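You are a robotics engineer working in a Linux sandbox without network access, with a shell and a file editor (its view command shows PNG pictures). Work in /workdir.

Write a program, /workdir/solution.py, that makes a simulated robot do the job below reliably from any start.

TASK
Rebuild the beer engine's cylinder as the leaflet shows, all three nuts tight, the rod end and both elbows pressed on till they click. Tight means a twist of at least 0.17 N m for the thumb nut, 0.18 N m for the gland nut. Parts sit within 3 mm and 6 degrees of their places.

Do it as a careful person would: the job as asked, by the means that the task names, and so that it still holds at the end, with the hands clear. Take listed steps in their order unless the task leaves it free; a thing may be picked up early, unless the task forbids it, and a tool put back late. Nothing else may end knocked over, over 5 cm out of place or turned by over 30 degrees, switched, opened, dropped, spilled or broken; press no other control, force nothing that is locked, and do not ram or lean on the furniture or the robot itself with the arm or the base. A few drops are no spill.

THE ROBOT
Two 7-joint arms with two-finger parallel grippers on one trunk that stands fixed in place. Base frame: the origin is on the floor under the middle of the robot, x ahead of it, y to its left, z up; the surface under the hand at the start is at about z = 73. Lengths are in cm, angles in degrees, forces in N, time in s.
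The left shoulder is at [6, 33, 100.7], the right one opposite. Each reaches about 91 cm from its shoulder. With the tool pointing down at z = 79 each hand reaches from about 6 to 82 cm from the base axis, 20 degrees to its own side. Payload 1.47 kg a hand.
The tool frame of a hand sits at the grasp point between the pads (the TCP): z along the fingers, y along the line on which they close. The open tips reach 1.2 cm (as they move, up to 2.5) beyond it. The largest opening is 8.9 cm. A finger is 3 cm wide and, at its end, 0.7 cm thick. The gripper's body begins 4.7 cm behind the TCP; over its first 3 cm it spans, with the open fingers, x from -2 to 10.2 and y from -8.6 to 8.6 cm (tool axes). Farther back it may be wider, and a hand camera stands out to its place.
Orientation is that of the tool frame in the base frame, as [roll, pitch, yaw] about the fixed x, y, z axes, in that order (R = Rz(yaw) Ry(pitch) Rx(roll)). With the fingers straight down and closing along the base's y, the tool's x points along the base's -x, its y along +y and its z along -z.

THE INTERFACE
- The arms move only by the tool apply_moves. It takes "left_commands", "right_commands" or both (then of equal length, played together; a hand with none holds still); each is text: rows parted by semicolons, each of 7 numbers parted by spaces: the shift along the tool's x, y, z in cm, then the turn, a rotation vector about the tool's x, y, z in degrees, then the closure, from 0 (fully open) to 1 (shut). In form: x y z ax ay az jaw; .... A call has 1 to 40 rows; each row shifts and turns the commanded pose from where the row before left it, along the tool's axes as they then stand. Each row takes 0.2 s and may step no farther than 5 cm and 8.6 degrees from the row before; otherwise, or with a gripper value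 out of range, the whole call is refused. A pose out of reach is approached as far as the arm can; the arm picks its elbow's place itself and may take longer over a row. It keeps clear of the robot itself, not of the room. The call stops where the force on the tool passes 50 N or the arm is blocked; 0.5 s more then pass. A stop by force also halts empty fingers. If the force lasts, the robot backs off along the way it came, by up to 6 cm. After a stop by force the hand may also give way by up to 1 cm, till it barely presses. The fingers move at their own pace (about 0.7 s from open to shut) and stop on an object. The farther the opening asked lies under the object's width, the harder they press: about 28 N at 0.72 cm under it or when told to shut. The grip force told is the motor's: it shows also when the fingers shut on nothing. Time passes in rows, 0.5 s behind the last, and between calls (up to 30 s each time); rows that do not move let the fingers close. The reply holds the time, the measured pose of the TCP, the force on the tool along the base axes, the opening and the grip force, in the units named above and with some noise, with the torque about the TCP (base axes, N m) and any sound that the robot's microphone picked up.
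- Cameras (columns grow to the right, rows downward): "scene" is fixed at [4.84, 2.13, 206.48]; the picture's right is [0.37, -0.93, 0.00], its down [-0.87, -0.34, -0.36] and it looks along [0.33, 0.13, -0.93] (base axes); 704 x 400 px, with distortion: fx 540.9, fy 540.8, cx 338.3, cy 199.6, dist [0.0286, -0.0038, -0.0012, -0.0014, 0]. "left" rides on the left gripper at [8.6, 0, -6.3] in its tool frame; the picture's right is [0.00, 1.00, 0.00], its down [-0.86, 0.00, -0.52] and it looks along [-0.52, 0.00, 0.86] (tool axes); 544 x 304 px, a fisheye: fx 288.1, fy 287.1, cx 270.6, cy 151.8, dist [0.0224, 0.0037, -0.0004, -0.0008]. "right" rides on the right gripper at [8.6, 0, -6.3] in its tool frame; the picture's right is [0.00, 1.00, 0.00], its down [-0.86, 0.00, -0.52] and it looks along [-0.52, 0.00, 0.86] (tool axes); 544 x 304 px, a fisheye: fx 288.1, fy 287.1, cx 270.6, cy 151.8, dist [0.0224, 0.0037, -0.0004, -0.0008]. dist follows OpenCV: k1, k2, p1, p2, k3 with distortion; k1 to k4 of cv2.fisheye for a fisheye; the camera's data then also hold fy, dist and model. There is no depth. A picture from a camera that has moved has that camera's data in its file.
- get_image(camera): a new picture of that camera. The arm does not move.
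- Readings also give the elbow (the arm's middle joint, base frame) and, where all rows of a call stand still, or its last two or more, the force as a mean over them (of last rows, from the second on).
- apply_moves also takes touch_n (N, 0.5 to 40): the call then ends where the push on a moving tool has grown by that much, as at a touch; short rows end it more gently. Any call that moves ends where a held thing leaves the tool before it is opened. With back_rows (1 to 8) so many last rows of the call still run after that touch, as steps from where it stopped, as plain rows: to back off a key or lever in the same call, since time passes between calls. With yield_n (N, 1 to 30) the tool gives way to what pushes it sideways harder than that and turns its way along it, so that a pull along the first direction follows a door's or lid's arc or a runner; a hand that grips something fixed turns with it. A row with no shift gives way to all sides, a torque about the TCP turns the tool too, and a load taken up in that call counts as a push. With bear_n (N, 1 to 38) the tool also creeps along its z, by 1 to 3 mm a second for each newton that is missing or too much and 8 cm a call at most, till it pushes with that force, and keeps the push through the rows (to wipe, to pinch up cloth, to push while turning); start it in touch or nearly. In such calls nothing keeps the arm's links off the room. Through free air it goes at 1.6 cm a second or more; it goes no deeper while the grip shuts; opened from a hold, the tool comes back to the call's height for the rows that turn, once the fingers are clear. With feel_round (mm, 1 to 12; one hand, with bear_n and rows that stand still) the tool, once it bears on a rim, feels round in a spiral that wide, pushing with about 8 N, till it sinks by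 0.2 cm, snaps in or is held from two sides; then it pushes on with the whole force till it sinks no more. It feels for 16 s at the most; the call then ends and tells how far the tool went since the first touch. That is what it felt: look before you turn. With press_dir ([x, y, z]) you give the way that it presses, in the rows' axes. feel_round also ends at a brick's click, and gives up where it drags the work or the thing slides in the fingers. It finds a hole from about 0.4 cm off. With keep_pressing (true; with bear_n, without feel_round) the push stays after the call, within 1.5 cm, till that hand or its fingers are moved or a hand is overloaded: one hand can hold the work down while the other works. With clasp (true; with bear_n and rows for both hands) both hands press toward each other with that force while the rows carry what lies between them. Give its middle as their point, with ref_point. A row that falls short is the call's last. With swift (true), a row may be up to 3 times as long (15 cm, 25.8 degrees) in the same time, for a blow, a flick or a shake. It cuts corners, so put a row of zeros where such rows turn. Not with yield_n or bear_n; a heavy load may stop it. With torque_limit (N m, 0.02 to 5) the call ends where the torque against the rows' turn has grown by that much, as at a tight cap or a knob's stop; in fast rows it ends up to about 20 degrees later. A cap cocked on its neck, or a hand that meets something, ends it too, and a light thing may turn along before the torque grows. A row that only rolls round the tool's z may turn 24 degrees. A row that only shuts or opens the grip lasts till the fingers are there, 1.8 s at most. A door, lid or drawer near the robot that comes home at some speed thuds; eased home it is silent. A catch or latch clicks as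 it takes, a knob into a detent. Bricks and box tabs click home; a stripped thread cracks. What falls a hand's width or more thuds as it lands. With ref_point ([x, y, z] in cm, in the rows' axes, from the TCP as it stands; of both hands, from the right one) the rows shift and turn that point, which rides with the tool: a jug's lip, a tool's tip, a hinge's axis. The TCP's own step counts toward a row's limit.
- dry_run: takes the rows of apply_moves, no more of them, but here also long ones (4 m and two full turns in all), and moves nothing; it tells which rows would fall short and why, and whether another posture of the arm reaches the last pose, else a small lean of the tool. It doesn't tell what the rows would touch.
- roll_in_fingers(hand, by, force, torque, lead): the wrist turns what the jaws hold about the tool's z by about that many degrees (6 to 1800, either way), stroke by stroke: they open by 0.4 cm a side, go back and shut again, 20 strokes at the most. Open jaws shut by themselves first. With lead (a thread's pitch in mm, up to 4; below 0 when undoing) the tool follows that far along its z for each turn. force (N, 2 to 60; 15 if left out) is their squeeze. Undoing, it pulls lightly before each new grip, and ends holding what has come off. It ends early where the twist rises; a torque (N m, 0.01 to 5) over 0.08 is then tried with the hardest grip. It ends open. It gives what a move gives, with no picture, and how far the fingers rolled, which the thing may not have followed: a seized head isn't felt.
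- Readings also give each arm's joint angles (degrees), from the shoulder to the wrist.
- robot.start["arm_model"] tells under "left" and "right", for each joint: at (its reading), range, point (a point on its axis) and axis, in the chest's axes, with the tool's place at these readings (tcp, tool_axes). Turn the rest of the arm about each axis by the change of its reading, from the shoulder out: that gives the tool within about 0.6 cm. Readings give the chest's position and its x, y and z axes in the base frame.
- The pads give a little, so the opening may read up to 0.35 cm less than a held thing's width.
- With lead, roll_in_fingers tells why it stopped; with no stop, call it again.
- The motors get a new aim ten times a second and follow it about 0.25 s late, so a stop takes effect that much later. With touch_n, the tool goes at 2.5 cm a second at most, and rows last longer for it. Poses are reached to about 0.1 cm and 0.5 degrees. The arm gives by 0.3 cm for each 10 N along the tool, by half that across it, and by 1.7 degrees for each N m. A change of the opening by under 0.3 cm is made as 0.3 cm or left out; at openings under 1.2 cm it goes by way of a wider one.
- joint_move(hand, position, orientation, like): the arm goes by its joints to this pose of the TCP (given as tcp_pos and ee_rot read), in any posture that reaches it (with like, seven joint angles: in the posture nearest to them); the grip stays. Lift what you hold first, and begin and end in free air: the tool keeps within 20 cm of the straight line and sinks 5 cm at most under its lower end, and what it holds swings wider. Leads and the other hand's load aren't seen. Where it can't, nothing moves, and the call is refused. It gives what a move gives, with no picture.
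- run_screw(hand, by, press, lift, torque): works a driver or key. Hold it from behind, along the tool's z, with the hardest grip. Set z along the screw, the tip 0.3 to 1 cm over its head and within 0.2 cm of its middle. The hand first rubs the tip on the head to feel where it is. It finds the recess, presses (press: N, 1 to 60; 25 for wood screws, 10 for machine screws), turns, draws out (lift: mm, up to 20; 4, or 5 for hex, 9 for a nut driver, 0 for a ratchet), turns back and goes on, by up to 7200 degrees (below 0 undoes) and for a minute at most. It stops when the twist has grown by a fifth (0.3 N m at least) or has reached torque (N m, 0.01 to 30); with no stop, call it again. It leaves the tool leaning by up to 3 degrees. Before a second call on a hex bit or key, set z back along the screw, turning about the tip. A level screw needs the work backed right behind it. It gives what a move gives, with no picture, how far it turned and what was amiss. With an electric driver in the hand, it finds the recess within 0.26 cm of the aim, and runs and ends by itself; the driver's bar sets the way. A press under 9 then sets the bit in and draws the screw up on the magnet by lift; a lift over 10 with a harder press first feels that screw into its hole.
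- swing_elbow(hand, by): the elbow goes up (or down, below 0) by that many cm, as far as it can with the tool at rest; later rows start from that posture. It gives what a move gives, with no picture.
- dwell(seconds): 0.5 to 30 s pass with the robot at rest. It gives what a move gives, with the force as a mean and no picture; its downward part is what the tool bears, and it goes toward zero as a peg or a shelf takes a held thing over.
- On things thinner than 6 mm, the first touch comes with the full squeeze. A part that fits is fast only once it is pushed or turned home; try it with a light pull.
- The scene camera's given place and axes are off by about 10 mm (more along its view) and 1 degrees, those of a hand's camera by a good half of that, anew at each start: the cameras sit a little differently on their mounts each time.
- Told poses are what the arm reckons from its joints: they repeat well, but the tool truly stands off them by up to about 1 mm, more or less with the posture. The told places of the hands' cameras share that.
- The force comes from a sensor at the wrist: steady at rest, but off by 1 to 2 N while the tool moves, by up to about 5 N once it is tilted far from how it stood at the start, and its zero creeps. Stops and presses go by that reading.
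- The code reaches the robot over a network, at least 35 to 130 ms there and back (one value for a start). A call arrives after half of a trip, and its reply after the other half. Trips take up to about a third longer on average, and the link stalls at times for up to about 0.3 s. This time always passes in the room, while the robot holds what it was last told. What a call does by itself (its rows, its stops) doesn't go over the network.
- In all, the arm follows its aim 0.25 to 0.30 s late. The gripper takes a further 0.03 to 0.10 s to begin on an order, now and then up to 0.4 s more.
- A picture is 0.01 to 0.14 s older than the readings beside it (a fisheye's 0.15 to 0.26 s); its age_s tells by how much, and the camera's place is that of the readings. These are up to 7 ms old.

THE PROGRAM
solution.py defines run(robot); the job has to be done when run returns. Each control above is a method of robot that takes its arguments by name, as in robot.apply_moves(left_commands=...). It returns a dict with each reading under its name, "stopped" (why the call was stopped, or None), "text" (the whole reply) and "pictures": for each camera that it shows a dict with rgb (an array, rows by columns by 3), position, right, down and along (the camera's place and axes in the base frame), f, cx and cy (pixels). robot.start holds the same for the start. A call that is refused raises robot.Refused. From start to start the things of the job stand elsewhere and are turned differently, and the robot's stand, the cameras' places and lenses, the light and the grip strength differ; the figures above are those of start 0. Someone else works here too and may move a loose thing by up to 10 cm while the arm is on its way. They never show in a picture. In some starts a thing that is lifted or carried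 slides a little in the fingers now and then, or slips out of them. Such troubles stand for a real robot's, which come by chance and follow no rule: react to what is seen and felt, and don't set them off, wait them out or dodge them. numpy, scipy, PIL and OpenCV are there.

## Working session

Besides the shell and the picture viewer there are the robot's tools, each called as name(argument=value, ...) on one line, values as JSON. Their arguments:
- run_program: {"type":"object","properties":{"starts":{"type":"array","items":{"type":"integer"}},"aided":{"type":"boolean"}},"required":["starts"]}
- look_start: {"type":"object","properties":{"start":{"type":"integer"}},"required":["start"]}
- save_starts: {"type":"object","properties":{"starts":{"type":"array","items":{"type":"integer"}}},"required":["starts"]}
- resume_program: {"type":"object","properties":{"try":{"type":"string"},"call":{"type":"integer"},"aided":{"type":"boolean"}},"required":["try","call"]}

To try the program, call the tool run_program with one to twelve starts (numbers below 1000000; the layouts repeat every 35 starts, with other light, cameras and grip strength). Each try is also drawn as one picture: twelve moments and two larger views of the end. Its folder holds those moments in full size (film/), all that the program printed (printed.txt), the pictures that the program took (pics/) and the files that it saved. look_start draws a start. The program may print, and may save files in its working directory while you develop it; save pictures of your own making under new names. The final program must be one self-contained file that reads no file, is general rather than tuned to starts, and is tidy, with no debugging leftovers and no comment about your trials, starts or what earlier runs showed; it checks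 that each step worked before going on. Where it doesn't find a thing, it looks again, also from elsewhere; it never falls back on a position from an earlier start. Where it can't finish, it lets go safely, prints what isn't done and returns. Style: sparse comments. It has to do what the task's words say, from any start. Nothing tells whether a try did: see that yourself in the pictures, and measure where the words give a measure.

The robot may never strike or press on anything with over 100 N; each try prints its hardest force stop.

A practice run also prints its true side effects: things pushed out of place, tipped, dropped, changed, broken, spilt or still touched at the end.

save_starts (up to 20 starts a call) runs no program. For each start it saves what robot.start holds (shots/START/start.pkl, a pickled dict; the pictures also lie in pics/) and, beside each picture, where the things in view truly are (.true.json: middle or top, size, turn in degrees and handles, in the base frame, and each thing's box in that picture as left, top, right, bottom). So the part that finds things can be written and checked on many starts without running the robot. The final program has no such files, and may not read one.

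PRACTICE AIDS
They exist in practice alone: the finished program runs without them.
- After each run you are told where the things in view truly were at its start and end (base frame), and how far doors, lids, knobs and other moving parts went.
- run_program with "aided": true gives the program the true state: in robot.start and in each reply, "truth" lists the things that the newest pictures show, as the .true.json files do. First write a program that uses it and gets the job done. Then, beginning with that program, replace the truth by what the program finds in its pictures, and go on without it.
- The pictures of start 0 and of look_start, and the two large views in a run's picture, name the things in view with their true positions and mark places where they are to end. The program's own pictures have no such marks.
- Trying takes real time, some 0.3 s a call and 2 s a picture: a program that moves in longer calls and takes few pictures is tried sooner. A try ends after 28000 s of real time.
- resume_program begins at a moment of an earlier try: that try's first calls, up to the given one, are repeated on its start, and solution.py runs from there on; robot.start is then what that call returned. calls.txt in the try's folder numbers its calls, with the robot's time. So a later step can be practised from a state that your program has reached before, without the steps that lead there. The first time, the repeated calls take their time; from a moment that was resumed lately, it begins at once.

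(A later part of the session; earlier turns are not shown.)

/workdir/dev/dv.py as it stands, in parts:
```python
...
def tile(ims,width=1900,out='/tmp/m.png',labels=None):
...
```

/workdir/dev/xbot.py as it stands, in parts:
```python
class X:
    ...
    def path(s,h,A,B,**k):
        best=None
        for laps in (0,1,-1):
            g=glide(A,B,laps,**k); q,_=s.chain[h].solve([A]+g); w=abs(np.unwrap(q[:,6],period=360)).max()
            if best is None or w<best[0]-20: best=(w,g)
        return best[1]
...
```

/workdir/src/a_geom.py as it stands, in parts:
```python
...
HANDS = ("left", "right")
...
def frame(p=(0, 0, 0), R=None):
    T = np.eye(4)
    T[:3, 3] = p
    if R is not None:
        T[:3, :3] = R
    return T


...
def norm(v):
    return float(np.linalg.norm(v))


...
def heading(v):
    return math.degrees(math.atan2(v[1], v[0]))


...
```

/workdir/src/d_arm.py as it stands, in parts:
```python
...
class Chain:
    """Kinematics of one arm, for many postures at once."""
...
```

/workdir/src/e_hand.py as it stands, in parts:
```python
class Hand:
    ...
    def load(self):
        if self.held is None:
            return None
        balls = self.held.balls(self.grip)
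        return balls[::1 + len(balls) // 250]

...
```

```bash
cd /workdir; cat src/e_hand.py src/f_find.py; cat dev/dv.py dev/logger.py
```

```text
class Hand:
    """One arm with its gripper and camera."""

    def __init__(self, cell, name, model, chest):
        self.cell, self.name = cell, name
        self.side = 1 if name == "left" else -1
        self.chain = Chain(model, chest)
        self.asked = WIDEST
        self.mount = np.zeros(6)
        self.base = None
        self.held, self.grip = None, None

    def reading(self, what):
        return np.array(self.cell.reply[f"{self.name}_{what}"], float)

    @property
    def pose(self):
        return frame(self.reading("tcp_pos"),
                     Rotation.from_euler("xyz", self.reading("ee_rot"), degrees=True).as_matrix())

    @property
    def opening(self):
        return float(self.reading("opening"))

    @property
    def force(self):
        return self.reading("wrist_force")

    @property
    def other(self):
        return next(h for h in self.cell.hands if h is not self)

    def shoot(self):
        picture = self.cell.call("get_image", camera=self.name)["pictures"][self.name]
        return Shot(picture, self.mount, self.pose, self.opening)

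    # ---- moving

    def row(self, D=np.eye(4), opening=None):
        opening = self.asked if opening is None else opening
        return [*D[:3, 3], *turn_of(D[:3, :3]), float(np.clip(1 - opening / WIDEST, 0, 1))]

    def play(self, rows, **how):
        for i in range(0, len(rows), 40):
            text = "; ".join(" ".join(f"{v:.4f}" for v in row) for row in rows[i:i + 40])
            reply = self.cell.call("apply_moves", **{f"{self.name}_commands": text}, **how)
            if reply["stopped"] or "out of reach" in reply["text"]:
                break
        return reply

    def follow(self, poses, still=0, **how):
        steps = [inv(A) @ B for A, B in zip([self.pose] + poses, poses)]
        return self.play([self.row(D) for D in steps] + [self.row()] * still, **how)

    def slide(self, by, step=0.5, still=0, **how):
        """Shifts the commanded pose along a straight line given in the base frame."""
        n = max(1, math.ceil(norm(by) / step))
        D = frame(self.pose[:3, :3].T @ np.asarray(by, float) / n)
        return self.play([self.row(D)] * n + [self.row()] * still, **how)

    def jaws(self, opening):
        self.asked = float(np.clip(opening, 0, WIDEST))
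        return self.play([self.row()])

    def off(self, goal):
        D = inv(self.pose) @ goal
        return norm(D[:3, 3]), norm(turn_of(D[:3, :3]))

    def settle(self, goal, within=0.025):
        for _ in range(4):
            shifted, turned = self.off(goal)
            if shifted < within and turned < 10 * within:
                break
            self.follow(glide(self.pose, goal, step=1), still=1)

    # ---- planning

    def clearance(self, poses, opening, balls, postures=None, load=None, fingers=True):
        """For each pose, how far hand, arm and load (balls in the tool's axes) keep from the balls and the floor."""
        poses = np.array(poses).reshape(-1, 4, 4)
        corners = hand_corners(opening)
        room = ((poses[:, 2, :3] @ corners[:, :3].T + poses[:, 2, 3:]) - corners[:, 3]).min(1) - self.cell.floor
        for i, T in enumerate(poses):
            P = carry(inv(T), balls[:, :3])
            near = (P[:, 0] ** 2 + P[:, 1] ** 2 < 200) & (P[:, 2] < 6) & (P[:, 2] > -32)
            if near.any():
                d = body_depth(P[near], opening)
                if fingers:
                    d = np.minimum(d, finger_depth(P[near], opening))
                room[i] = min(room[i], (d - balls[near, 3]).min())
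            if load is not None:
                near = ((P > load[:, :3].min(0) - 3) & (P < load[:, :3].max(0) + 3)).all(1)
                if near.any():
                    d = cdist(P[near], load[:, :3]) - balls[near, 3:] - load[:, 3]
                    room[i] = min(room[i], d.min() - 0.15)
        tall = balls[balls[:, 2] > BENCH + 8][::2]
        if postures is not None:
            _, points, axes = self.chain.forward(postures)
            for a, b, radius in self.links(poses, points, axes):
                room = np.minimum(room, np.minimum(a[:, 2], b[:, 2]) - radius - BENCH)
                if len(tall):
                    d = rod_depth(tall[None, :, :3], a[:, None], b[:, None], radius) - tall[:, 3]
                    room = np.minimum(room, d.min(1))
        return np.minimum(room, 3.0)

    @staticmethod
    def links(poses, points, axes):
        wrist, elbow = points[:, 5], points[:, 3]
        return [(carry_all(poses, (0, 0, -24.7)), wrist, 4.8),
                (wrist - 3 * axes[:, 5], wrist + 3 * axes[:, 5], 5.5),
                (wrist, wrist + 0.3 * (elbow - wrist), 7.0),
                (wrist + 0.3 * (elbow - wrist), elbow, 8.5)]

    def bulk(self):
        """Balls round this hand and forearm, for the other hand to keep clear of."""
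        T, points, axes = self.chain.forward(self.reading("joint angles")[None])
        balls = [(*carry(T[0], p), 7.5) for p in ((0, 0, -3), (5, 0, -8), (0, 0, -12), (0, 0, -20))]
        for a, b, radius in self.links(T, points, axes):
            balls += [(*(a[0] + t * (b[0] - a[0])), radius) for t in (0, 0.33, 0.67, 1)]
        return np.array(balls)

    def obstacles(self, skip=()):
        return np.vstack([self.cell.balls(list(skip) + [self.held]), self.other.bulk()])

    def load(self):
        if self.held is None:
            return None
        balls = self.held.balls(self.grip)
        return balls[::1 + len(balls) // 250]

    def passable(self, path, balls, margin):
        poses = [self.pose] + path
        q, short = self.chain.solve(poses)
        roll = np.unwrap(q[:, 6], period=360)
        now = self.reading("joint angles")[6]
        roll += 360 * round((now - roll[0]) / 360)
        roll += (now - roll[0]) * np.linspace(1, 0, len(roll))
        if (abs(roll) > max(168, abs(now) + 1)).any() or (short[1:] > max(0.25, short[0])).any():
            return False
        if (abs(np.diff(q[:, 4])) > 45).any():
            return False
        dense = [T for A, B in zip(poses, poses[1:]) for T in glide(A, B, step=2.1)]
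        tips = np.array([T[2, 3] + T[2, 2] * tip_reach(self.opening) - 1.6 * abs(T[2, 0]) for T in dense])
        load = self.load()
        if load is not None:
            tips = np.minimum(tips, [carry(T, load[:, :3])[:, 2].min() for T in dense])
        if (tips - self.cell.floor < min(margin, tips[0] - self.cell.floor, tips[-1] - self.cell.floor) - 0.1).any():
            return False
        if self.clearance(poses[1:], self.opening, balls[:0], q[1:]).min() < margin:
            return False
        for part in (slice(2, None, 4), slice(None)):
            if len(dense[part]) and self.clearance(dense[part], self.opening, balls, load=load).min() < margin:
                return False
        tall = balls[balls[:, 2] > BENCH + 8]
        return self.clearance(poses[1:], self.opening, tall, q[1:]).min() >= margin

    def routes(self, goal):
        """Chains of way points to the goal, the plainest first."""
        start = self.pose
        yield []

        def raised(T, z, pull=0.0):
            p = T[:3, 3].copy()
            p[2] = max(p[2], z)
            p[:2] += pull * unit(self.chain.shoulder[:2] - p[:2])
            return frame(p, T[:3, :3])

        low = min(start[2, 3], goal[2, 3])
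        heights = [z for z in BENCH + np.array([9, 14, 20, 26, 32, 38, 44, 50]) if z > low]
        for z in heights:
            yield [raised(start, z), raised(goal, z)]
        for pull in (8, 16, -8):
            for z in heights[:-1]:
                yield [raised(start, z), raised(goal, z, pull), raised(goal, z)]
                yield [raised(start, z), raised(start, z, pull), raised(goal, z, pull), raised(goal, z)]
                yield [raised(start, z - 6), raised(start, z, pull), raised(goal, z, pull), raised(goal, z - 6)]
        chance = np.random.default_rng(0)
        for _ in range(150):
            ways = []
            for T in (start, goal):
                z = T[2, 3] + chance.uniform(0, 14)
                lean, yaw = lean_and_yaw(T)
                p = raised(T, z + chance.uniform(0, 14), chance.uniform(-6, 18))[:3, 3]
                p[:2] += chance.normal(0, 6, 2)
                ways.append([raised(T, z), tool_pose(p, yaw + chance.normal(0, 20), lean * chance.uniform(0, 1.1))])
            yield ways[0] + ways[1][::-1]

    def plan(self, goal, skip=(), margin=1.6):
        balls = self.obstacles(skip)
        ends = [self.pose, goal]
        tight = self.clearance(ends, self.opening, balls, self.chain.solve(ends)[0], self.load())
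        margin = min(margin, tight.min() - 0.08)
        for ways in self.routes(goal):
            stops = [self.pose] + ways + [goal]
            widest = int(np.argmax([apart(A, B) for A, B in zip(stops, stops[1:])]))
            for laps in (0, 1, -1):
                path = [T for i, (A, B) in enumerate(zip(stops, stops[1:]))
                        if not np.allclose(A, B) or i == widest for T in glide(A, B, laps * (i == widest))]
                if self.passable(path, balls, margin):
                    return path
        return None

    def travel(self, goal, skip=()):
        """Goes to the goal along a way that keeps clear of everything known."""
        for _ in range(3):
            path = self.plan(goal, skip)
            if path is None:
                break
            reply = self.follow(path, still=2)
            shifted, turned = self.off(goal)
            if reply["stopped"]:
                raise Trouble(f"the {self.name} hand was stopped on its way: {reply['stopped']}")
            if shifted < 0.6 and turned < 2:
                return
        raise Trouble(f"the {self.name} hand finds no way to {goal[:3, 3].round()}")

    def park(self):
        shoulder = self.chain.shoulder
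        p = shoulder + (24, 24 * self.side, 0)
        p[2] = BENCH + 37
        if norm(self.pose[:3, 3] - p) > 3:
            self.travel(tool_pose(p, 140 * self.side))

    def viewpoints(self, target, ranges, yaws, pitches, aim=0.0):
        """Poses that show the target, aim degrees from the picture's middle toward the fingers; with their room."""
        ray = turn((0, -31.1 - aim, 0)) @ UP
        keys = [(d, yaw, pitch) for d in ranges for yaw in yaws for pitch in pitches]
        poses = []
        for d, yaw, pitch in keys:
            R = (tool_pose((0, 0, 0), yaw) @ spin(y=pitch))[:3, :3]
            poses.append(frame(target - R @ (CAMERA + d * ray), R))
        q, short = self.chain.solve(poses)
        ease = self.chain.ease(q, short)
        good = np.flatnonzero(ease > 0.3)
        if not len(good):
            return []
        room = self.clearance([poses[i] for i in good], self.opening, self.obstacles(), q[good], self.load())
        return [(keys[i], poses[i], min(ease[i], 1)) for i, r in zip(good, room) if r > 1.8
                and poses[i][2, 3] - 3.2 > self.cell.floor + 1]


# ---------------------------------------------------------------- finding things

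def tones(shot):
    """Red over green, blue over green and brightness, as logarithms and relative to the bench."""
    if not hasattr(shot, "tones"):
        L = np.log(shot.smooth + 12)
        u, v, g = L[..., 0] - L[..., 1], L[..., 2] - L[..., 1], L[..., 1]
        bench = (u < 0.04) & (u > -0.3) & (v < -0.17) & (v > -0.55) & (g > 3.8)
        if bench.sum() < 500:
            bench = np.ones_like(bench)
        for _ in range(2):
            middle = [np.median(a[bench]) for a in (u, v, g)]
            bench = (abs(u - middle[0]) < 0.08) & (abs(v - middle[1]) < 0.12) & (g > 3.8) | (bench & (bench.sum() < 500))
        shot.tones = np.dstack([u - middle[0], v - middle[1], g - middle[2]]).astype(np.float32)
    return shot.tones


def ramp(x, low, high):
    return np.clip((x - low) / (high - low), 0, 1)


def foreign(t):
    """Near 1 where the tones are not the bench's, lit or shaded."""
    u, v, g = np.moveaxis(t, -1, 0)
    shade = ramp(-g, 0.1, 1.0)
    return np.max([ramp(u - 0.1 * shade, 0.05, 0.13), ramp(v - 0.1 * shade, 0.09, 0.2), ramp(-v, 0.2, 0.35)], axis=0)


class Plan:
    """A level grid of places, in the axes of the given frame."""

    def __init__(self, origin, xs, ys, cell):
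        self.origin, self.cell = origin, cell
        X, Y = np.meshgrid(np.arange(*xs, cell), np.arange(*ys, cell), indexing="ij")
        self.P = carry(origin, np.stack([X, Y, 0 * X], -1))

    def view(self, shot, image, height):
        uv = shot.pixel(self.P + height * UP)
        return sample(image, uv), shot.sees(uv).astype(np.float32)

    def patch(self, reach):
        ticks = np.arange(-int(reach / self.cell), int(reach / self.cell) + 1) * self.cell
        return np.meshgrid(ticks, ticks, indexing="ij")


def mean_under(values, seen, mask):
    mask = (mask / mask.sum()).astype(np.float32)
    cover = cv2.filter2D(seen, -1, mask, borderType=cv2.BORDER_CONSTANT)
    return cv2.filter2D(values * seen, -1, mask, borderType=cv2.BORDER_CONSTANT) / np.maximum(cover, 1e-3), cover


def peaks(score, count, spacing):
    score, found = score.copy(), []
    for _ in range(count):
        i, j = np.unravel_index(score.argmax(), score.shape)
        found.append((float(score[i, j]), i, j))
        score[max(i - spacing, 0):i + spacing + 1, max(j - spacing, 0):j + spacing + 1] = -9
    return found


def level_fit(shots, solids, pose, spread=(2, 2, 0.05, 5), reaches=(5, 4, 3, 2, 2, 1.5), **how):
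    """Fits place and yaw of a body that keeps its tilt."""
    def posed(x):
        return nudged(pose, np.r_[x[:3], 0, 0, x[3]])

    sights = [Sight(s, solids, lambda x, back=inv(s.place()): back @ posed(x), **how) for s in shots]
    fit = Fit(sights, np.zeros(4), spread, reaches)
    fit.pose = posed(fit.x)
    return fit


def spot_bottom_end(shots):
    """Rough pose of the bottom end: its plate and the wooden block before it stand out from the bench."""
    plan = Plan(shift(z=BENCH), (10, 110), (-90, 90), 0.6)
    views = [plan.view(s, foreign(tones(s)), 1.5) for s in shots]
    seen = sum(w for _, w in views)
    values = sum(v * w for v, w in views) / np.maximum(seen, 1)
    seen = np.minimum(seen, 1)
    X, Y = plan.patch(28)
    guesses = []
    for yaw in range(-90, 91, 6):
        x, y, _ = np.moveaxis(carry(spin(z=-yaw), np.stack([X, Y, 0 * X], -1)), -1, 0)
        plate = np.maximum(abs(x + 1.2) - 7.5, abs(y) - 7.9)
        block = np.maximum(abs(x + 20) - 2.25, abs(y) - 8)
        terms = [(1, plate < -0.6), (-1, (plate > 1.2) & (plate < 3.5)), (0.6, block < -0.4), (-0.6, (block > 1) & (block < 3))]
        score = 0
        for weight, mask in terms:
            mean, cover = mean_under(values, seen, mask)
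            score = score + weight * (0.5 + (mean - 0.5) * ramp(cover, 0.1, 0.6))
        top, i, j = peaks(score, 1, 1)[0]
        guesses.append((top, frame(plan.P[i, j]) @ spin(z=yaw)))
    guesses.sort(key=lambda g: -g[0])
    fits = [level_fit([s], BOTTOM_END, pose, (2, 2, 0.5, 5), (9, 8, 7, 6, 5, 4, 3, 2, 2, 1.5))
            for _, pose in guesses[:3] for s in shots]
    return max(fits, key=lambda f: f.share * min(f.count, 300))
import sys,pickle,glob,os,json,time
def _load(files):
    src=''.join(open(f).read() for f in files)
    exec(compile(src,'<src>','exec'),globals())
_load(sorted(glob.glob('/workdir/src/[a-y]_*.py')))
np.set_printoptions(precision=3,suppress=True,linewidth=170)
def old_shot(d,n,mount,hand=None):
    c=pickle.load(open(f'/workdir/{d}/{n}.pkl','rb'))
    if hand is None: hand=min(HANDS,key=lambda h:norm(c[h+'_pose'][0]-c['position']))
    s=Shot(c,mount,frame(*c[hand+'_pose']),c[hand+'_open']); s.raw=c; s.name=n; return s
def draw(sights,x,sc=4,pad=12,box=None,dots=True):
    shot=sights[0].shot
    for s in sights: s.outline(x)
    uv=np.vstack([s.uv for s in sights])
    if box is None:
        lo=np.maximum(uv.min(0)-pad,0).astype(int); hi=np.minimum(uv.max(0)+pad,shot.size).astype(int)
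    else: lo,hi=np.array(box[:2]),np.array(box[2:])
    im=shot.rgb[lo[1]:hi[1],lo[0]:hi[0],::-1]
    if sc>20: sc=sc/max(im.shape[:2])
    im=cv2.resize(im,None,fx=sc,fy=sc,interpolation=cv2.INTER_CUBIC)
    if dots:
      for p in uv: cv2.circle(im,tuple(np.round(((p-lo+.5)*sc-.5)*16).astype(int)),16,(255,0,255),-1,cv2.LINE_AA,4)
    return np.ascontiguousarray(im[::-1,::-1]) if shot.fisheye else im
def tile(ims,width=1900,out='/tmp/m.png',labels=None):
    rows=[[]];w=0
    for i,im in enumerate(ims):
        im=np.ascontiguousarray(im)
        if labels: cv2.putText(im,str(labels[i]),(3,13),0,0.45,(0,0,0),3);cv2.putText(im,str(labels[i]),(3,13),0,0.45,(0,255,255),1)
        if w+im.shape[1]>width and rows[-1]: rows.append([]);w=0
        rows[-1].append(im);w+=im.shape[1]
    R=[]
    for r in rows:
        h=max(i.shape[0] for i in r); R.append(np.hstack([np.pad(i,((0,h-i.shape[0]),(0,2),(0,0))) for i in r]))
    W=max(r.shape[1] for r in R)
    cv2.imwrite(out,np.vstack([np.pad(r,((0,2),(0,W-r.shape[1]),(0,0))) for r in R]))
def measure(items,x0,spread,names,reaches=(5,4,3,2,2,1.5,1.5,1.5)):
    """items: (shot, solids(x), relative(x)); dimensions are parameters too."""
    class S(Sight):
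        def __init__(s,shot,f,rel,clear=False,masked=True): Sight.__init__(s,shot,None,rel,clear=clear,masked=masked); s.f=f
        def outline(s,x):
            s.solids=s.f(x); Sight.outline(s,x); s.x0=x.copy()
            s.eye=inv(s.relative(x))[:3,3]; s.step=max(0.08,3.0*norm(s.eye)/s.shot.focal[0])
            s.allP=np.vstack([q.edges(s.eye,s.step)[0] for q in s.solids])
            from scipy.spatial import cKDTree
            s.idx=cKDTree(s.allP).query(s.P)[1] if len(s.P) else np.zeros(0,int)
        def misses(s,x):
            P=np.vstack([q.edges(s.eye,s.step)[0] for q in s.f(x)])
            if len(P)!=len(s.allP):
                P2=np.vstack([q.edges(s.eye,s.step)[0] for q in s.f(2*s.x0-x)])
                P=2*s.allP-P2 if len(P2)==len(s.allP) else s.allP
            return ((s.shot.lens(carry(s.relative(x),P[s.idx]))-s.target)*s.normal).sum(1)
    ss=[S(*i) for i in items]
    f=Fit(ss,x0,spread,reaches)
    print(' '.join(f'{n}={v:.3f}({e:.3f})' for n,v,e in zip(names,f.x,f.error) if e>0)); print('share',np.round(f.shares,2))
    return f,ss
class Pm:
    def __init__(s,/,**k): s.names=list(k); s.x0=[v[0] for v in k.values()]; s.sp=[v[1] for v in k.values()]
    def __call__(s,x):
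        class O: pass
        o=O(); o.__dict__.update(zip(s.names,x)); return o

if os.path.exists('/tmp/m.png'): os.remove('/tmp/m.png')


class Logged:
    def __init__(self, robot):
        self._r, self.start, self.Refused, self.log = robot, robot.start, robot.Refused, [("start", {}, robot.start)]

    def __getattr__(self, name):
        def call(**k):
            try:
                r = getattr(self._r, name)(**k)
            except self.Refused as e:
                self.log.append((name, k, str(e)))
                raise
            keep = dict(r)
            if name != "get_image":
                keep.pop("pictures", None)
            self.log.append((name, k, keep))
            return r
        return call


_run = run


def run(robot):
    import pickle, time, traceback
    r = Logged(robot)
    t = time.time(); c = time.process_time()
    try:
        _run(r)
    except Exception:
        traceback.print_exc(file=__import__("sys").stdout)
    finally:
        pickle.dump(r.log, open("log.pkl", "wb"))
        print("real %.0f cpu %.0f" % (time.time() - t, time.process_time() - c))
```

View /workdir/start0/pics/000_scene.png

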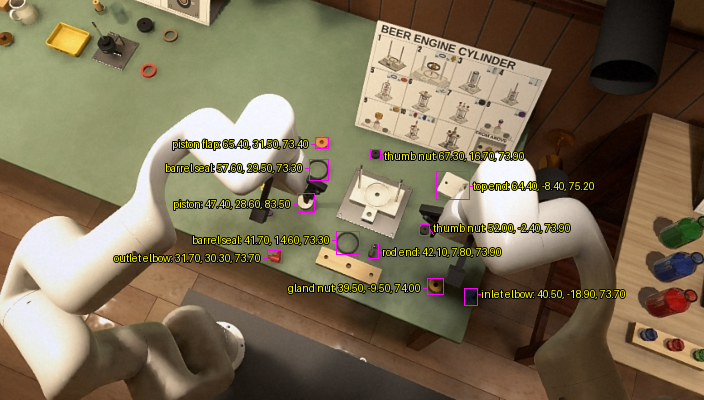

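```bash
cd /workdir; cat dev/xbot.py dev/x2.py; ls runs/006_start0 runs/005_start0 | head -100; cat shots/0/pics/000_scene.true.json 2>/dev/null | head -c 3000; ls shots/0 shots/0/pics
```

```text
class X:
    def __init__(s,robot):
        s.r=robot; s.last=robot.start; s.jaw={h:0.0 for h in HANDS}
        chest=frame(s.last['chest position'],np.array(s.last['chest axes']).T)
        s.chain={h:Chain(robot.start['arm_model'][h],chest) for h in HANDS}
    def pose(s,h): return frame(s.last[h+'_tcp_pos'],Rotation.from_euler('xyz',s.last[h+'_ee_rot'],degrees=True).as_matrix())
    def call(s,name,**k):
        r=getattr(s.r,name)(**k)
        if 'left_tcp_pos' in r: s.last=r
        return r
    def play(s,h,rows,**k):
        for i in range(0,len(rows),40):
            r=s.call('apply_moves',**{h+'_commands':'; '.join(' '.join('%.4f'%v for v in x) for x in rows[i:i+40])},**k)
            if r['stopped'] or 'out of reach' in r['text']: print('!!',r['stopped'],[l for l in r['text'].split('\n') if 'reach' in l])
            if r['stopped']: break
        return r
    def follow(s,h,poses,still=0,**k):
        A=s.pose(h); rows=[]
        for B in poses:
            D=inv(A)@B; rows.append([*D[:3,3],*turn_of(D[:3,:3]),s.jaw[h]]); A=B
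        return s.play(h,rows+[[0]*6+[s.jaw[h]]]*still,**k)
    def path(s,h,A,B,**k):
        best=None
        for laps in (0,1,-1):
            g=glide(A,B,laps,**k); q,_=s.chain[h].solve([A]+g); w=abs(np.unwrap(q[:,6],period=360)).max()
            if best is None or w<best[0]-20: best=(w,g)
        return best[1]
    def go(s,h,B,step=4,still=0,**k): return s.follow(h,s.path(h,s.pose(h),B,step=step),still,**k)
    def visit(s,h,B,z):
        A=s.pose(h); A1=A.copy(); A1[2,3]=max(z,A[2,3]); B1=B.copy(); B1[2,3]=max(z,B[2,3])
        return s.follow(h,glide(A,A1)+s.path(h,A1,B1)+glide(B1,B),2)
    def grip(s,h,w):
        s.jaw[h]=float(np.clip(1-w/WIDEST,0,1)); return s.play(h,[[0]*6+[s.jaw[h]]])
    def snap(s,h,name):
        import pickle
        r=s.call('get_image',camera=h); c=dict(r['pictures'][h]); c['truth']=r.get('truth')
        for hh in HANDS: T=s.pose(hh); c[hh+'_pose']=(T[:3,3],T[:3,:3]); c[hh+'_open']=s.last[hh+'_opening']; c[hh+'_q']=s.last[hh+'_joint angles']
        pickle.dump(c,open(name+'.pkl','wb')); return c
    def cam(s,target,dist,yaw,pitch=0):
        T=tool_pose((0,0,0),yaw)@spin(y=pitch); T[:3,3]=np.array(target)-T[:3,:3]@(np.array([-0.517,0,0.856])*dist+[8.6,0,-6.3]); return T
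    def show(s,h,tag=''):
        r=s.last; print(tag,r['time'],r[h+'_tcp_pos'],r[h+'_ee_rot'],'F',r[h+'_wrist_force'],'M',r[h+'_moment'],'w',r[h+'_opening'],r[h+'_grasp_force'],r['stopped'],[l for l in r['text'].split('\n') if not l.startswith(('left_','right_','time','chest'))])

def run(robot):
    b=X(robot); np.set_printoptions(precision=1,suppress=True,linewidth=200)
    F=np.array([55.9,11.9,78])
    def q(h,tag):
        qq,sh=b.chain[h].solve([b.pose(h)]); print(tag,h,b.last[h+'_joint angles'],'mine',qq[0],b.last[h+'_elbow'])
    b.visit('right',tool_pose([30,-40,110],-30),110)
    for i,yaw in enumerate([0,60,120,180,240,300]):
        b.visit('left',b.cam(F,27,yaw,10),100); b.snap('left',f'Lcal_{i}'); q('left',yaw)
    for ln in [(0,-20,0),(0,-35,0),(0,-50,0),(0,-70,0),(0,-50,0),(50,0,0),(0,0,0),(-50,0,0),(0,0,0)]:
        b.go('left',tool_pose([50,12,103],180,ln),still=2); q('left',ln)
    # commanded pose and force
    b.grip('left',0)
    b.visit('left',tool_pose([40,50,78],90),103); b.show('left','above')
    b.play('left',[[0,0,0.3,0,0,0,1]]*15,touch_n=3); b.show('left','touch')
    b.play('left',[[0,0,0,0,0,0,1]]*3); b.show('left','zero')
    b.play('left',[[0,0,0.2,0,0,0,1]]+[[0,0,0,0,0,0,1]]*3); b.show('left','+0.2')
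    b.play('left',[[0,0,0,0,0,0,1]]*3); b.show('left','zero')
    b.play('left',[[0,0,0.2,0,0,0,1]]+[[0,0,0,0,0,0,1]]*3); b.show('left','+0.2')
    b.play('left',[[0,0,0,0,0,0,1]]*3); b.show('left','zero')
    b.call('dwell',seconds=1); b.show('left','dwell')
    b.play('left',[[0,0,-1,0,0,0,1]]+[[0,0,0,0,0,0,1]]*3); b.show('left','-1')
    b.play('left',[[0,0,0,0,0,0,1]]*10,bear_n=8); b.show('left','bear')
    b.play('left',[[0,0,0,0,0,0,1]]*3); b.show('left','zero')
    b.play('left',[[0,0,-1,0,0,0,1]]+[[0,0,0,0,0,0,1]]*3); b.show('left','-1')
    for w in (2.5,5.4,8.88):
        b.go('left',tool_pose([40,50,76.5],90)); b.grip('left',w); b.play('left',[[0,0,0.1,0,0,0,b.jaw['left']]]*30,touch_n=2); b.show('left','touch w')
    b.visit('left',tool_pose([35,45,110],30),105)
    for i,yaw in enumerate([0,-60,-120,-180,-240,-300]):
        b.visit('right',b.cam(F,27,yaw,-5 if yaw>-90 or yaw<-270 else 15),100); b.snap('right',f'Rcal_{i}'); q('right',yaw)
    b.visit('right',tool_pose([40,-25,108],-150),108)
    b.visit('right',b.cam([45,22,114],26,-270,-58),108); q('right','side')
    for k,yaw in enumerate([0,45,90,180,270]):
        b.visit('left',tool_pose([45,22,106],yaw),106)
        for j,op in enumerate([8.88,5.4,2.5] if yaw in (90,270) else [2.5]):
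            b.grip('left',op); b.snap('right',f'grip_{k}_{j}')
    b.call('get_image',camera='scene')
runs/005_start0:
barrel_0.pkl
barrel_1.pkl
block_0.pkl
block_1.pkl
blue_0.pkl
blue_1.pkl
blue_2.pkl
blue_3.pkl
calls.txt
film
film.png
fix_0.pkl
fix_1.pkl
fix_2.pkl
fix_3.pkl
fix_4.pkl
fixlow_0.pkl
fixlow_1.pkl
fixtop_0.pkl
fixtop_1.pkl
flap_0.pkl
gland_0.pkl
gland_1.pkl
grip_0_0.pkl
grip_0_1.pkl
grip_0_2.pkl
grip_1_0.pkl
grip_1_1.pkl
grip_1_2.pkl
grip_2_0.pkl
grip_2_1.pkl
grip_2_2.pkl
pics
piston_0.pkl
pistontop_0.pkl
printed.txt
red_0.pkl
red_1.pkl
ring_0.pkl
rodend_0.pkl
rodend_1.pkl
rodend_2.pkl
rodseal_0.pkl
rodseal_1.pkl
solution.py
thumb_0.pkl
thumb_1.pkl
top_0.pkl
top_1.pkl
top_2.pkl
valve_0.pkl
valve_1.pkl

runs/006_start0:
Lcal_0.pkl
Lcal_1.pkl
Lcal_2.pkl
Lcal_3.pkl
Lcal_4.pkl
Lcal_5.pkl
Rcal_0.pkl
Rcal_1.pkl
Rcal_2.pkl
Rcal_3.pkl
Rcal_4.pkl
Rcal_5.pkl
calls.txt
film
film.png
grip_0_0.pkl
grip_1_0.pkl
grip_2_0.pkl
grip_2_1.pkl
grip_2_2.pkl
grip_3_0.pkl
grip_4_0.pkl
grip_4_1.pkl
grip_4_2.pkl
log.pkl
pics
printed.txt
solution.py
{"time_s": 0.0, "things": [{"name": "inlet valve", "centre": [47.2, 40.0, 74.4], "size": [2.3, 2.3, 2.9], "yaw": -147.0, "tilt": 0, "foot_top_z": [73.0, 75.9]}, {"name": "barrel seal", "centre": [41.7, 14.6, 73.3], "size": [5.9, 5.9, 0.7], "yaw": 73.0, "tilt": 0, "foot_top_z": [73.0, 73.7], "box": [336, 231, 359, 254]}, {"name": "barrel seal", "centre": [57.6, 29.5, 73.3], "size": [5.9, 5.9, 0.7], "yaw": -148.0, "tilt": 0, "foot_top_z": [73.0, 73.7], "box": [309, 159, 328, 180]}, {"name": "cylinder barrel", "centre": [51.0, 47.3, 78.9], "size": [5.4, 5.4, 11.8], "yaw": 37.0, "tilt": 0, "foot_top_z": [73.0, 84.8]}, {"name": "piston", "centre": [47.4, 28.6, 83.5], "size": [4.1, 4.1, 21.0], "yaw": -165.0, "tilt": 0, "foot_top_z": [73.0, 94.0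], "box": [297, 193, 314, 212]}, {"name": "piston flap", "centre": [65.4, 31.5, 73.4], "size": [3.4, 3.4, 0.8], "yaw": -110.0, "tilt": 0, "foot_top_z": [73.0, 73.8], "box": [315, 137, 328, 148]}, {"name": "top end", "centre": [64.4, -8.4, 75.2], "size": [12.6, 9.1, 4.4], "yaw": -97.0, "tilt": 0, "foot_top_z": [73.0, 77.4], "box": [436, 171, 469, 199]}, {"name": "rod seal", "centre": [41.6, 36.3, 73.5], "size": [1.8, 1.8, 1.0], "yaw": -23.0, "tilt": 0, "foot_top_z": [73.0, 74.0]}, {"name": "thumb nut", "centre": [52.0, -2.4, 73.9], "size": [2.5, 2.5, 1.8], "yaw": -12.0, "tilt": 0, "foot_top_z": [73.0, 74.8], "box": [419, 224, 429, 235]}, {"name": "thumb nut", "centre": [67.3, 16.7, 73.9], "size": [2.5, 2.5, 1.8], "yaw": -175.0, "tilt": 0, "foot_top_z": [73.0, 74.8], "box": [370, 149, 380, 159]}, {"name": "gland nut", "centre": [39.5, -9.5, 74.0], "size": [3.5, 3.5, 2.0], "yaw": -113.0, "tilt": 0, "foot_top_z": [73.0, 75.0], "box": [427, 278, 443, 294]}, {"name": "rod end", "centre": [42.1, 7.8, 73.9], "size": [1.9, 1.9, 3.6], "yaw": 0.0, "tilt": 97, "foot_top_z": [72.7, 75.1], "box": [367, 243, 378, 258]}, {"name": "inlet elbow", "centre": [40.5, -18.9, 73.7], "size": [1.8, 3.3, 3.3], "yaw": -121.0, "tilt": 90, "foot_top_z": [72.5, 74.9], "box": [464, 288, 477, 305]}, {"name": "outlet elbow", "centre": [31.7, 30.3, 73.7], "size": [1.8, 3.3, 3.3], "yaw": 5.0, "tilt": 90, "foot_top_z": [72.5, 74.9], "box": [267, 250, 281, 263]}]}shots/0:
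pics
start.pkl

shots/0/pics:
000_left.json
000_left.png
000_left.true.json
000_right.json
000_right.png
000_right.true.json
000_scene.json
000_scene.png
000_scene.true.json
```

```bash
cd /workdir; cat > dev/t3.py <<'E'
import sys; sys.path.insert(0,'dev')
from dv import *
fix=pickle.load(open('/tmp/fix.pkl','rb'))
print(type(fix), list(fix.items())[:1] if isinstance(fix,dict) else fix[:1])
for k in range(35):
    st=pickle.load(open(f'shots/{k}/start.pkl','rb'))
    chest=frame(st['chest position'],np.array(st['chest axes']).T)
    ch={h:Chain(st['arm_model'][h],chest) for h in HANDS}
    F=fix[k]
    th={}
    for c in ('scene','left','right'):
        j=json.load(open(f'shots/{k}/pics/000_{c}.true.json'))
        for t in j['things']: th[(t['name'],tuple(t['centre']))]=t
    d=lambda h,p: norm(np.array(p[:2])-ch[h].shoulder[:2])
    s=f'{k:2d} F({F[0,3]:.0f},{F[1,3]:.0f},{heading(F[:3,0]):.0f}) L{d("left",F[:3,3]):.0f} R{d("right",F[:3,3]):.0f} n={len(th)} |'
    for t in th.values():
        l,r=d('left',t['centre']),d('right',t['centre'])
        s+=f" {''.join(w[:2] for w in t['name'].split())}:{l:.0f}/{r:.0f}"
    print(s)
E
python3 dev/t3.py
```

```text
<class 'dict'> [(0, array([[ 1.   ,  0.015,  0.   , 56.562],
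       [-0.015,  1.   ,  0.   , 11.307],
       [ 0.   ,  0.   ,  1.   , 72.887],
       [ 0.   ,  0.   ,  0.   ,  1.   ]]))]
 0 F(57,11,-1) L55 R67 n=14 | inva:42/84 base:40/60 base:52/81 cyba:47/92 pi:42/74 pifl:59/88 toen:72/63 rose:36/78 thnu:58/55 thnu:63/79 glnu:54/41 roen:44/54 inel:62/37 ouel:26/68
 1 F(59,18,1) L56 R73 n=14 | inva:44/60 base:34/75 base:41/88 cyba:69/84 pi:54/86 pifl:51/95 toen:75/71 rose:49/88 thnu:57/59 thnu:74/83 glnu:63/64 roen:41/70 inel:65/58 ouel:40/84
 2 F(58,-41,-45) L91 R53 n=14 | inva:100/54 base:88/63 base:100/78 cyba:71/69 pi:71/56 pifl:104/63 toen:92/39 rose:80/55 thnu:108/64 thnu:83/30 glnu:75/51 roen:106/57 inel:77/33 ouel:80/21
 3 F(51,-8,0) L60 R51 n=14 | inva:53/53 base:48/59 base:33/66 cyba:56/83 pi:68/65 pifl:36/45 toen:79/53 rose:65/72 thnu:72/58 thnu:62/35 glnu:69/34 roen:77/35 inel:66/42 ouel:35/44
 4 F(61,-4,-2) L66 R62 n=14 | inva:78/43 base:47/61 base:54/85 cyba:43/83 pi:61/76 pifl:49/71 toen:84/65 rose:47/75 thnu:69/45 thnu:73/54 glnu:65/72 roen:67/50 inel:83/50 ouel:57/60
 5 F(66,-3,-0) L70 R67 n=14 | inva:69/89 base:57/58 base:53/67 cyba:73/87 pi:61/86 pifl:85/73 toen:78/56 rose:59/74 thnu:68/44 thnu:64/44 glnu:74/42 roen:63/52 inel:62/77 ouel:69/79
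 6 F(66,11,-1) L64 R75 n=14 | inva:42/86 base:63/60 base:42/79 cyba:65/85 pi:60/90 pifl:73/98 toen:77/76 rose:75/92 thnu:58/53 thnu:50/68 glnu:46/73 roen:71/56 inel:73/89 ouel:71/82
 7 F(61,12,-0) L59 R71 n=14 | inva:42/74 base:58/97 base:58/89 cyba:50/74 pi:47/60 pifl:37/75 toen:71/69 rose:61/84 thnu:62/47 thnu:68/81 glnu:50/44 roen:59/51 inel:67/86 ouel:55/57
 8 F(61,13,-0) L58 R71 n=14 | inva:45/66 base:48/84 base:45/73 cyba:61/95 pi:40/80 pifl:36/73 toen:71/66 rose:49/89 thnu:69/52 thnu:44/46 glnu:52/47 roen:58/57 inel:63/81 ouel:51/39
 9 F(65,12,-0) L62 R74 n=14 | inva:46/80 base:63/87 base:49/76 cyba:72/93 pi:64/102 pifl:54/64 toen:66/59 rose:71/97 thnu:51/50 thnu:62/45 glnu:76/70 roen:55/48 inel:35/80 ouel:72/86
10 F(56,-4,0) L62 R57 n=14 | inva:49/68 base:30/74 base:42/72 cyba:50/80 pi:56/75 pifl:56/64 toen:72/53 rose:73/71 thnu:55/44 thnu:77/65 glnu:63/29 roen:61/42 inel:67/38 ouel:58/66
11 F(66,7,0) L65 R72 n=14 | inva:52/87 base:50/67 base:51/80 cyba:60/79 pi:61/92 pifl:60/85 toen:75/62 rose:72/103 thnu:62/53 thnu:68/45 glnu:54/59 roen:56/45 inel:47/69 ouel:60/44
12 F(58,-42,-45) L91 R53 n=14 | inva:78/41 base:77/56 base:87/73 cyba:102/62 pi:96/76 pifl:98/71 toen:99/47 rose:103/69 thnu:88/33 thnu:107/58 glnu:81/32 roen:82/39 inel:75/69 ouel:80/23
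13 F(61,12,0) L58 R71 n=14 | inva:63/87 base:68/83 base:44/71 cyba:38/82 pi:59/89 pifl:37/74 toen:76/66 rose:58/81 thnu:56/51 thnu:61/61 glnu:52/54 roen:54/43 inel:33/74 ouel:43/69
14 F(60,7,-0) L60 R67 n=14 | inva:47/87 base:53/76 base:47/93 cyba:70/79 pi:72/94 pifl:78/74 toen:78/65 rose:63/87 thnu:56/37 thnu:59/41 glnu:63/47 roen:74/53 inel:65/57 ouel:66/75
15 F(60,12,-1) L58 R71 n=14 | inva:63/64 base:53/82 base:37/72 cyba:54/89 pi:42/84 pifl:70/75 toen:76/67 rose:70/83 thnu:53/48 thnu:55/41 glnu:59/57 roen:48/61 inel:36/75 ouel:33/59
16 F(65,7,1) L64 R71 n=14 | inva:54/72 base:56/61 base:49/87 cyba:70/96 pi:73/90 pifl:64/85 toen:79/68 rose:56/84 thnu:62/48 thnu:73/53 glnu:65/56 roen:56/49 inel:47/68 ouel:48/78
17 F(60,11,1) L58 R70 n=14 | inva:41/85 base:69/76 base:49/97 cyba:62/82 pi:64/98 pifl:32/65 toen:76/69 rose:45/63 thnu:50/44 thnu:57/39 glnu:63/60 roen:56/56 inel:47/77 ouel:72/83
18 F(56,6,0) L56 R63 n=14 | inva:34/70 base:55/80 base:44/71 cyba:61/76 pi:49/90 pifl:42/87 toen:70/60 rose:43/56 thnu:36/63 thnu:49/40 glnu:54/45 roen:67/47 inel:60/38 ouel:59/55
19 F(61,2,0) L63 R66 n=14 | inva:56/80 base:54/78 base:42/73 cyba:57/87 pi:69/83 pifl:78/76 toen:66/53 rose:67/90 thnu:71/78 thnu:76/50 glnu:82/69 roen:60/39 inel:57/72 ouel:39/63
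20 F(51,-8,0) L61 R52 n=14 | inva:62/65 base:47/73 base:47/44 cyba:32/63 pi:59/74 pifl:44/54 toen:78/49 rose:32/74 thnu:51/57 thnu:69/61 glnu:62/27 roen:64/37 inel:26/60 ouel:39/52
21 F(60,3,0) L62 R65 n=14 | inva:58/90 base:35/74 base:45/80 cyba:48/67 pi:54/76 pifl:67/80 toen:84/66 rose:37/57 thnu:78/70 thnu:71/40 glnu:64/41 roen:53/53 inel:60/58 ouel:55/47
22 F(56,7,1) L56 R64 n=14 | inva:61/80 base:30/65 base:40/67 cyba:42/76 pi:51/81 pifl:68/70 toen:68/56 rose:56/83 thnu:54/76 thnu:46/49 glnu:56/46 roen:55/32 inel:49/75 ouel:49/63
23 F(57,12,-1) L55 R68 n=14 | inva:28/76 base:43/59 base:44/91 cyba:30/84 pi:50/79 pifl:40/76 toen:61/49 rose:61/81 thnu:47/49 thnu:70/74 glnu:39/68 roen:65/77 inel:48/93 ouel:32/71
24 F(61,6,0) L61 R67 n=14 | inva:44/69 base:45/76 base:60/82 cyba:69/79 pi:36/73 pifl:52/88 toen:73/61 rose:51/72 thnu:74/77 thnu:48/57 glnu:65/41 roen:66/63 inel:30/71 ouel:43/77
25 F(55,2,-1) L58 R60 n=14 | inva:47/67 base:39/78 base:43/72 cyba:74/68 pi:59/86 pifl:41/59 toen:80/60 rose:46/57 thnu:63/50 thnu:59/34 glnu:61/40 roen:70/58 inel:69/70 ouel:58/72
26 F(66,-4,-1) L70 R66 n=14 | inva:59/73 base:50/62 base:47/72 cyba:48/84 pi:67/75 pifl:60/86 toen:89/71 rose:38/64 thnu:78/42 thnu:71/45 glnu:57/57 roen:73/51 inel:66/54 ouel:39/65
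27 F(60,6,-0) L60 R67 n=14 | inva:62/42 base:62/82 base:37/73 cyba:49/77 pi:54/86 pifl:45/62 toen:65/55 rose:50/54 thnu:79/56 thnu:73/51 glnu:79/70 roen:52/58 inel:55/38 ouel:32/72
28 F(61,7,-0) L61 R68 n=14 | inva:56/41 base:39/74 base:49/79 cyba:45/93 pi:67/82 pifl:61/84 toen:71/58 rose:47/59 thnu:49/71 thnu:55/50 glnu:34/59 roen:62/42 inel:33/66 ouel:55/56
29 F(61,2,0) L63 R65 n=14 | inva:52/73 base:48/59 base:49/79 cyba:64/86 pi:67/81 pifl:60/91 toen:82/65 rose:71/79 thnu:58/47 thnu:80/70 glnu:76/76 roen:54/50 inel:78/52 ouel:42/70
30 F(61,13,0) L59 R71 n=14 | inva:38/71 base:46/75 base:43/84 cyba:53/96 pi:33/81 pifl:60/84 toen:68/62 rose:57/88 thnu:69/52 thnu:51/56 glnu:56/49 roen:47/50 inel:58/35 ouel:54/39
31 F(66,-3,0) L70 R67 n=14 | inva:54/61 base:50/71 base:42/67 cyba:62/52 pi:58/83 pifl:54/59 toen:78/51 rose:69/79 thnu:57/73 thnu:81/64 glnu:68/39 roen:60/44 inel:81/70 ouel:53/44
32 F(56,37,1) L50 R86 n=14 | inva:56/86 base:37/73 base:40/95 cyba:56/108 pi:57/114 pifl:45/94 toen:59/76 rose:36/95 thnu:40/87 thnu:37/66 glnu:46/71 roen:44/65 inel:31/57 ouel:38/99
33 F(56,-3,-1) L62 R59 n=14 | inva:48/62 base:56/75 base:37/72 cyba:36/54 pi:57/70 pifl:66/77 toen:78/56 rose:41/63 thnu:69/46 thnu:61/42 glnu:51/47 roen:70/37 inel:63/67 ouel:68/65
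34 F(56,12,-0) L55 R67 n=14 | inva:42/86 base:59/88 base:43/59 cyba:62/79 pi:41/90 pifl:30/68 toen:64/56 rose:44/70 thnu:66/70 thnu:40/65 glnu:48/48 roen:57/44 inel:45/76 ouel:52/58
```

```bash
cd /workdir; cat > dev/t4.py <<'E'
import sys; sys.path.insert(0,'dev')
from dv import *
ims=[]
for k in range(35):
    st=pickle.load(open(f'shots/{k}/start.pkl','rb'))
    print(k,st['left_tcp_pos'],st['right_tcp_pos'],st['pictures']['scene']['position'],end=' | ' if k%2==0 else '\n')
    if k in (1,2,3,5,6,10,12,14,20,26,32,33): ims.append(cv2.resize(st['pictures']['scene']['rgb'][...,::-1],None,fx=0.67,fy=0.67,interpolation=cv2.INTER_AREA))
tile(ims,labels=(1,2,3,5,6,10,12,14,20,26,32,33))
log=pickle.load(open('runs/006_start0/log.pkl','rb'))
print(log[1][0],log[1][2].keys()); print(log[1][2]['text'])
E
python3 dev/t4.py
```

```text
0 [37.86, 26.56, 109.77] [38.51, -7.29, 115.69] [  4.84   2.13 206.48] | 1 [35.58, 16.33, 112.66] [44.08, -14.11, 105.45] [  9.47  57.65 159.48]
2 [39.11, -1.93, 110.29] [32.49, -37.59, 112.85] [ 66.36   3.37 176.59] | 3 [38.7, 5.88, 108.63] [31.98, -22.61, 114.86] [  4.03   9.64 207.73]
4 [31.79, 3.94, 115.93] [33.47, -20.17, 115.62] [ 12.46  60.98 154.  ] | 5 [41.22, 21.04, 107.79] [37.8, -10.33, 110.22] [ 37.8   18.44 175.22]
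6 [39.98, 29.23, 105.08] [46.09, -4.16, 111.27] [ 42.08  18.36 179.61] | 7 [34.31, 31.08, 113.83] [38.22, -8.56, 115.81] [ 25.75  13.52 175.95]
8 [32.87, 21.25, 113.41] [38.15, -8.81, 114.66] [ 27.47  40.8  175.36] | 9 [39.02, 24.89, 106.28] [38.18, -8.75, 108.58] [ 43.85  -3.82 182.92]
10 [36.01, 15.38, 108.99] [42.05, -19.35, 105.64] [ 17.59  -0.53 174.65] | 11 [31.63, 23.12, 114.14] [38.34, -7.87, 115.18] [ 28.99  27.79 176.51]
12 [39.1, -2.52, 112.08] [39.67, -45.71, 110.15] [ 45.48  -8.32 176.92] | 13 [43.03, 43.42, 108.76] [46.15, -3.72, 113.45] [ 24.17  14.86 178.8 ]
14 [42.11, 19.33, 106.57] [37.36, -11.72, 109.67] [ 23.21  32.03 182.65] | 15 [38.3, 25.92, 105.48] [37.67, -10.63, 113.26] [ 17.2    3.53 176.11]
16 [40.62, 22.19, 106.5] [38.36, -7.69, 109.48] [ 35.21   1.35 176.94] | 17 [36.08, 28.98, 113.08] [31.79, -3.81, 115.17] [ 31.34 -58.37 146.58]
18 [33.71, 20.02, 111.76] [36.59, -13.76, 112.96] [ 17.19  11.33 179.07] | 19 [41.57, 20.33, 107.27] [37.28, -12.0, 114.54] [ 41.34 -23.75 171.68]
20 [36.13, 15.09, 111.16] [37.34, -11.77, 109.65] [ 18.31   0.59 178.44] | 21 [43.07, 16.87, 106.6] [42.39, -18.45, 106.72] [ 17.09  28.04 213.93]
22 [35.15, 30.16, 112.65] [31.77, -4.26, 113.93] [ 24.24  11.72 175.96] | 23 [38.4, 42.16, 106.18] [46.2, 2.27, 106.05] [ 15.76  14.77 182.47]
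24 [38.38, 25.8, 108.14] [38.84, -4.92, 106.27] [ 41.42  -2.87 175.86] | 25 [36.87, 13.15, 112.45] [36.57, -14.09, 110.76] [ -3.05  -2.07 212.13]
26 [35.74, 16.0, 109.96] [43.17, -16.72, 105.61] [ 43.7   18.49 182.18] | 27 [38.1, 9.05, 115.12] [35.04, -17.47, 111.89] [ 35.44  -1.67 178.29]
28 [40.09, 23.16, 105.78] [45.78, -7.07, 113.5] [ 31.27  13.23 185.59] | 29 [36.16, 15.03, 115.86] [35.35, -16.82, 112.0] [ 35.39 -15.21 172.84]
30 [34.75, 30.58, 112.27] [38.9, -4.27, 109.18] [ 34.96  39.64 176.41] | 31 [38.25, 8.07, 108.84] [37.56, -27.07, 111.82] [ 40.91  10.79 179.63]
32 [37.35, 43.1, 107.79] [46.23, 1.02, 106.18] [ 40.03  12.88 174.82] | 33 [36.21, 14.92, 109.78] [40.09, -23.23, 105.91] [ 28.91  -9.94 181.62]
34 [44.58, 48.64, 107.69] [39.12, 0.88, 112.04] [ 23.74  35.34 172.98] | apply_moves dict_keys(['stopped', 'text', 'time', 'left_tcp_pos', 'left_ee_rot', 'left_wrist_force', 'left_mean force', 'left_moment', 'left_opening', 'left_grasp_force', 'left_joint angles', 'left_elbow', 'right_tcp_pos', 'right_ee_rot', 'right_wrist_force', 'right_mean force', 'right_moment', 'right_opening', 'right_grasp_force', 'right_joint angles', 'right_elbow', "right joints allow a turn about the tool's z of", 'chest position', 'chest axes'])
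time: 3.2
left_tcp_pos: [37.86, 26.55, 109.77]
left_ee_rot: [-179.9, -0.1, 179.9]
left_wrist_force: [0.2, 0.1, -0.1]
left_mean force: [-0.02, -0.09, -0.05]
left_moment: [-0.01, 0.02, 0.0]
left_opening: 8.88
left_grasp_force: 0.1
left_joint angles: [39.1, -31.7, -19.8, 122.5, -10.1, 87.7, -157.6]
left_elbow: [-1.61, 41.38, 128.2]
right_tcp_pos: [29.94, -40.01, 110.0]
right_ee_rot: [180.0, -0.1, 149.8]
right_wrist_force: [0.0, 0.0, 0.0]
right_mean force: [-0.03, -0.3, -0.06]
right_moment: [0.0, 0.02, 0.0]
right_opening: 8.88
right_grasp_force: 0.1
right_joint angles: [17.2, -47.9, -19.1, 130.8, -14.1, 95.4, -147.1]
right_elbow: [-11.09, -40.09, 124.02]
right joints allow a turn about the tool's z of: [360.0, -110.0]
chest position: [0.02, -0.02, 100.68]
chest axes: [[1.0, 0.0, 0.0], [0.0, 1.0, 0.0], [0.0, 0.0, 1.0]]
```

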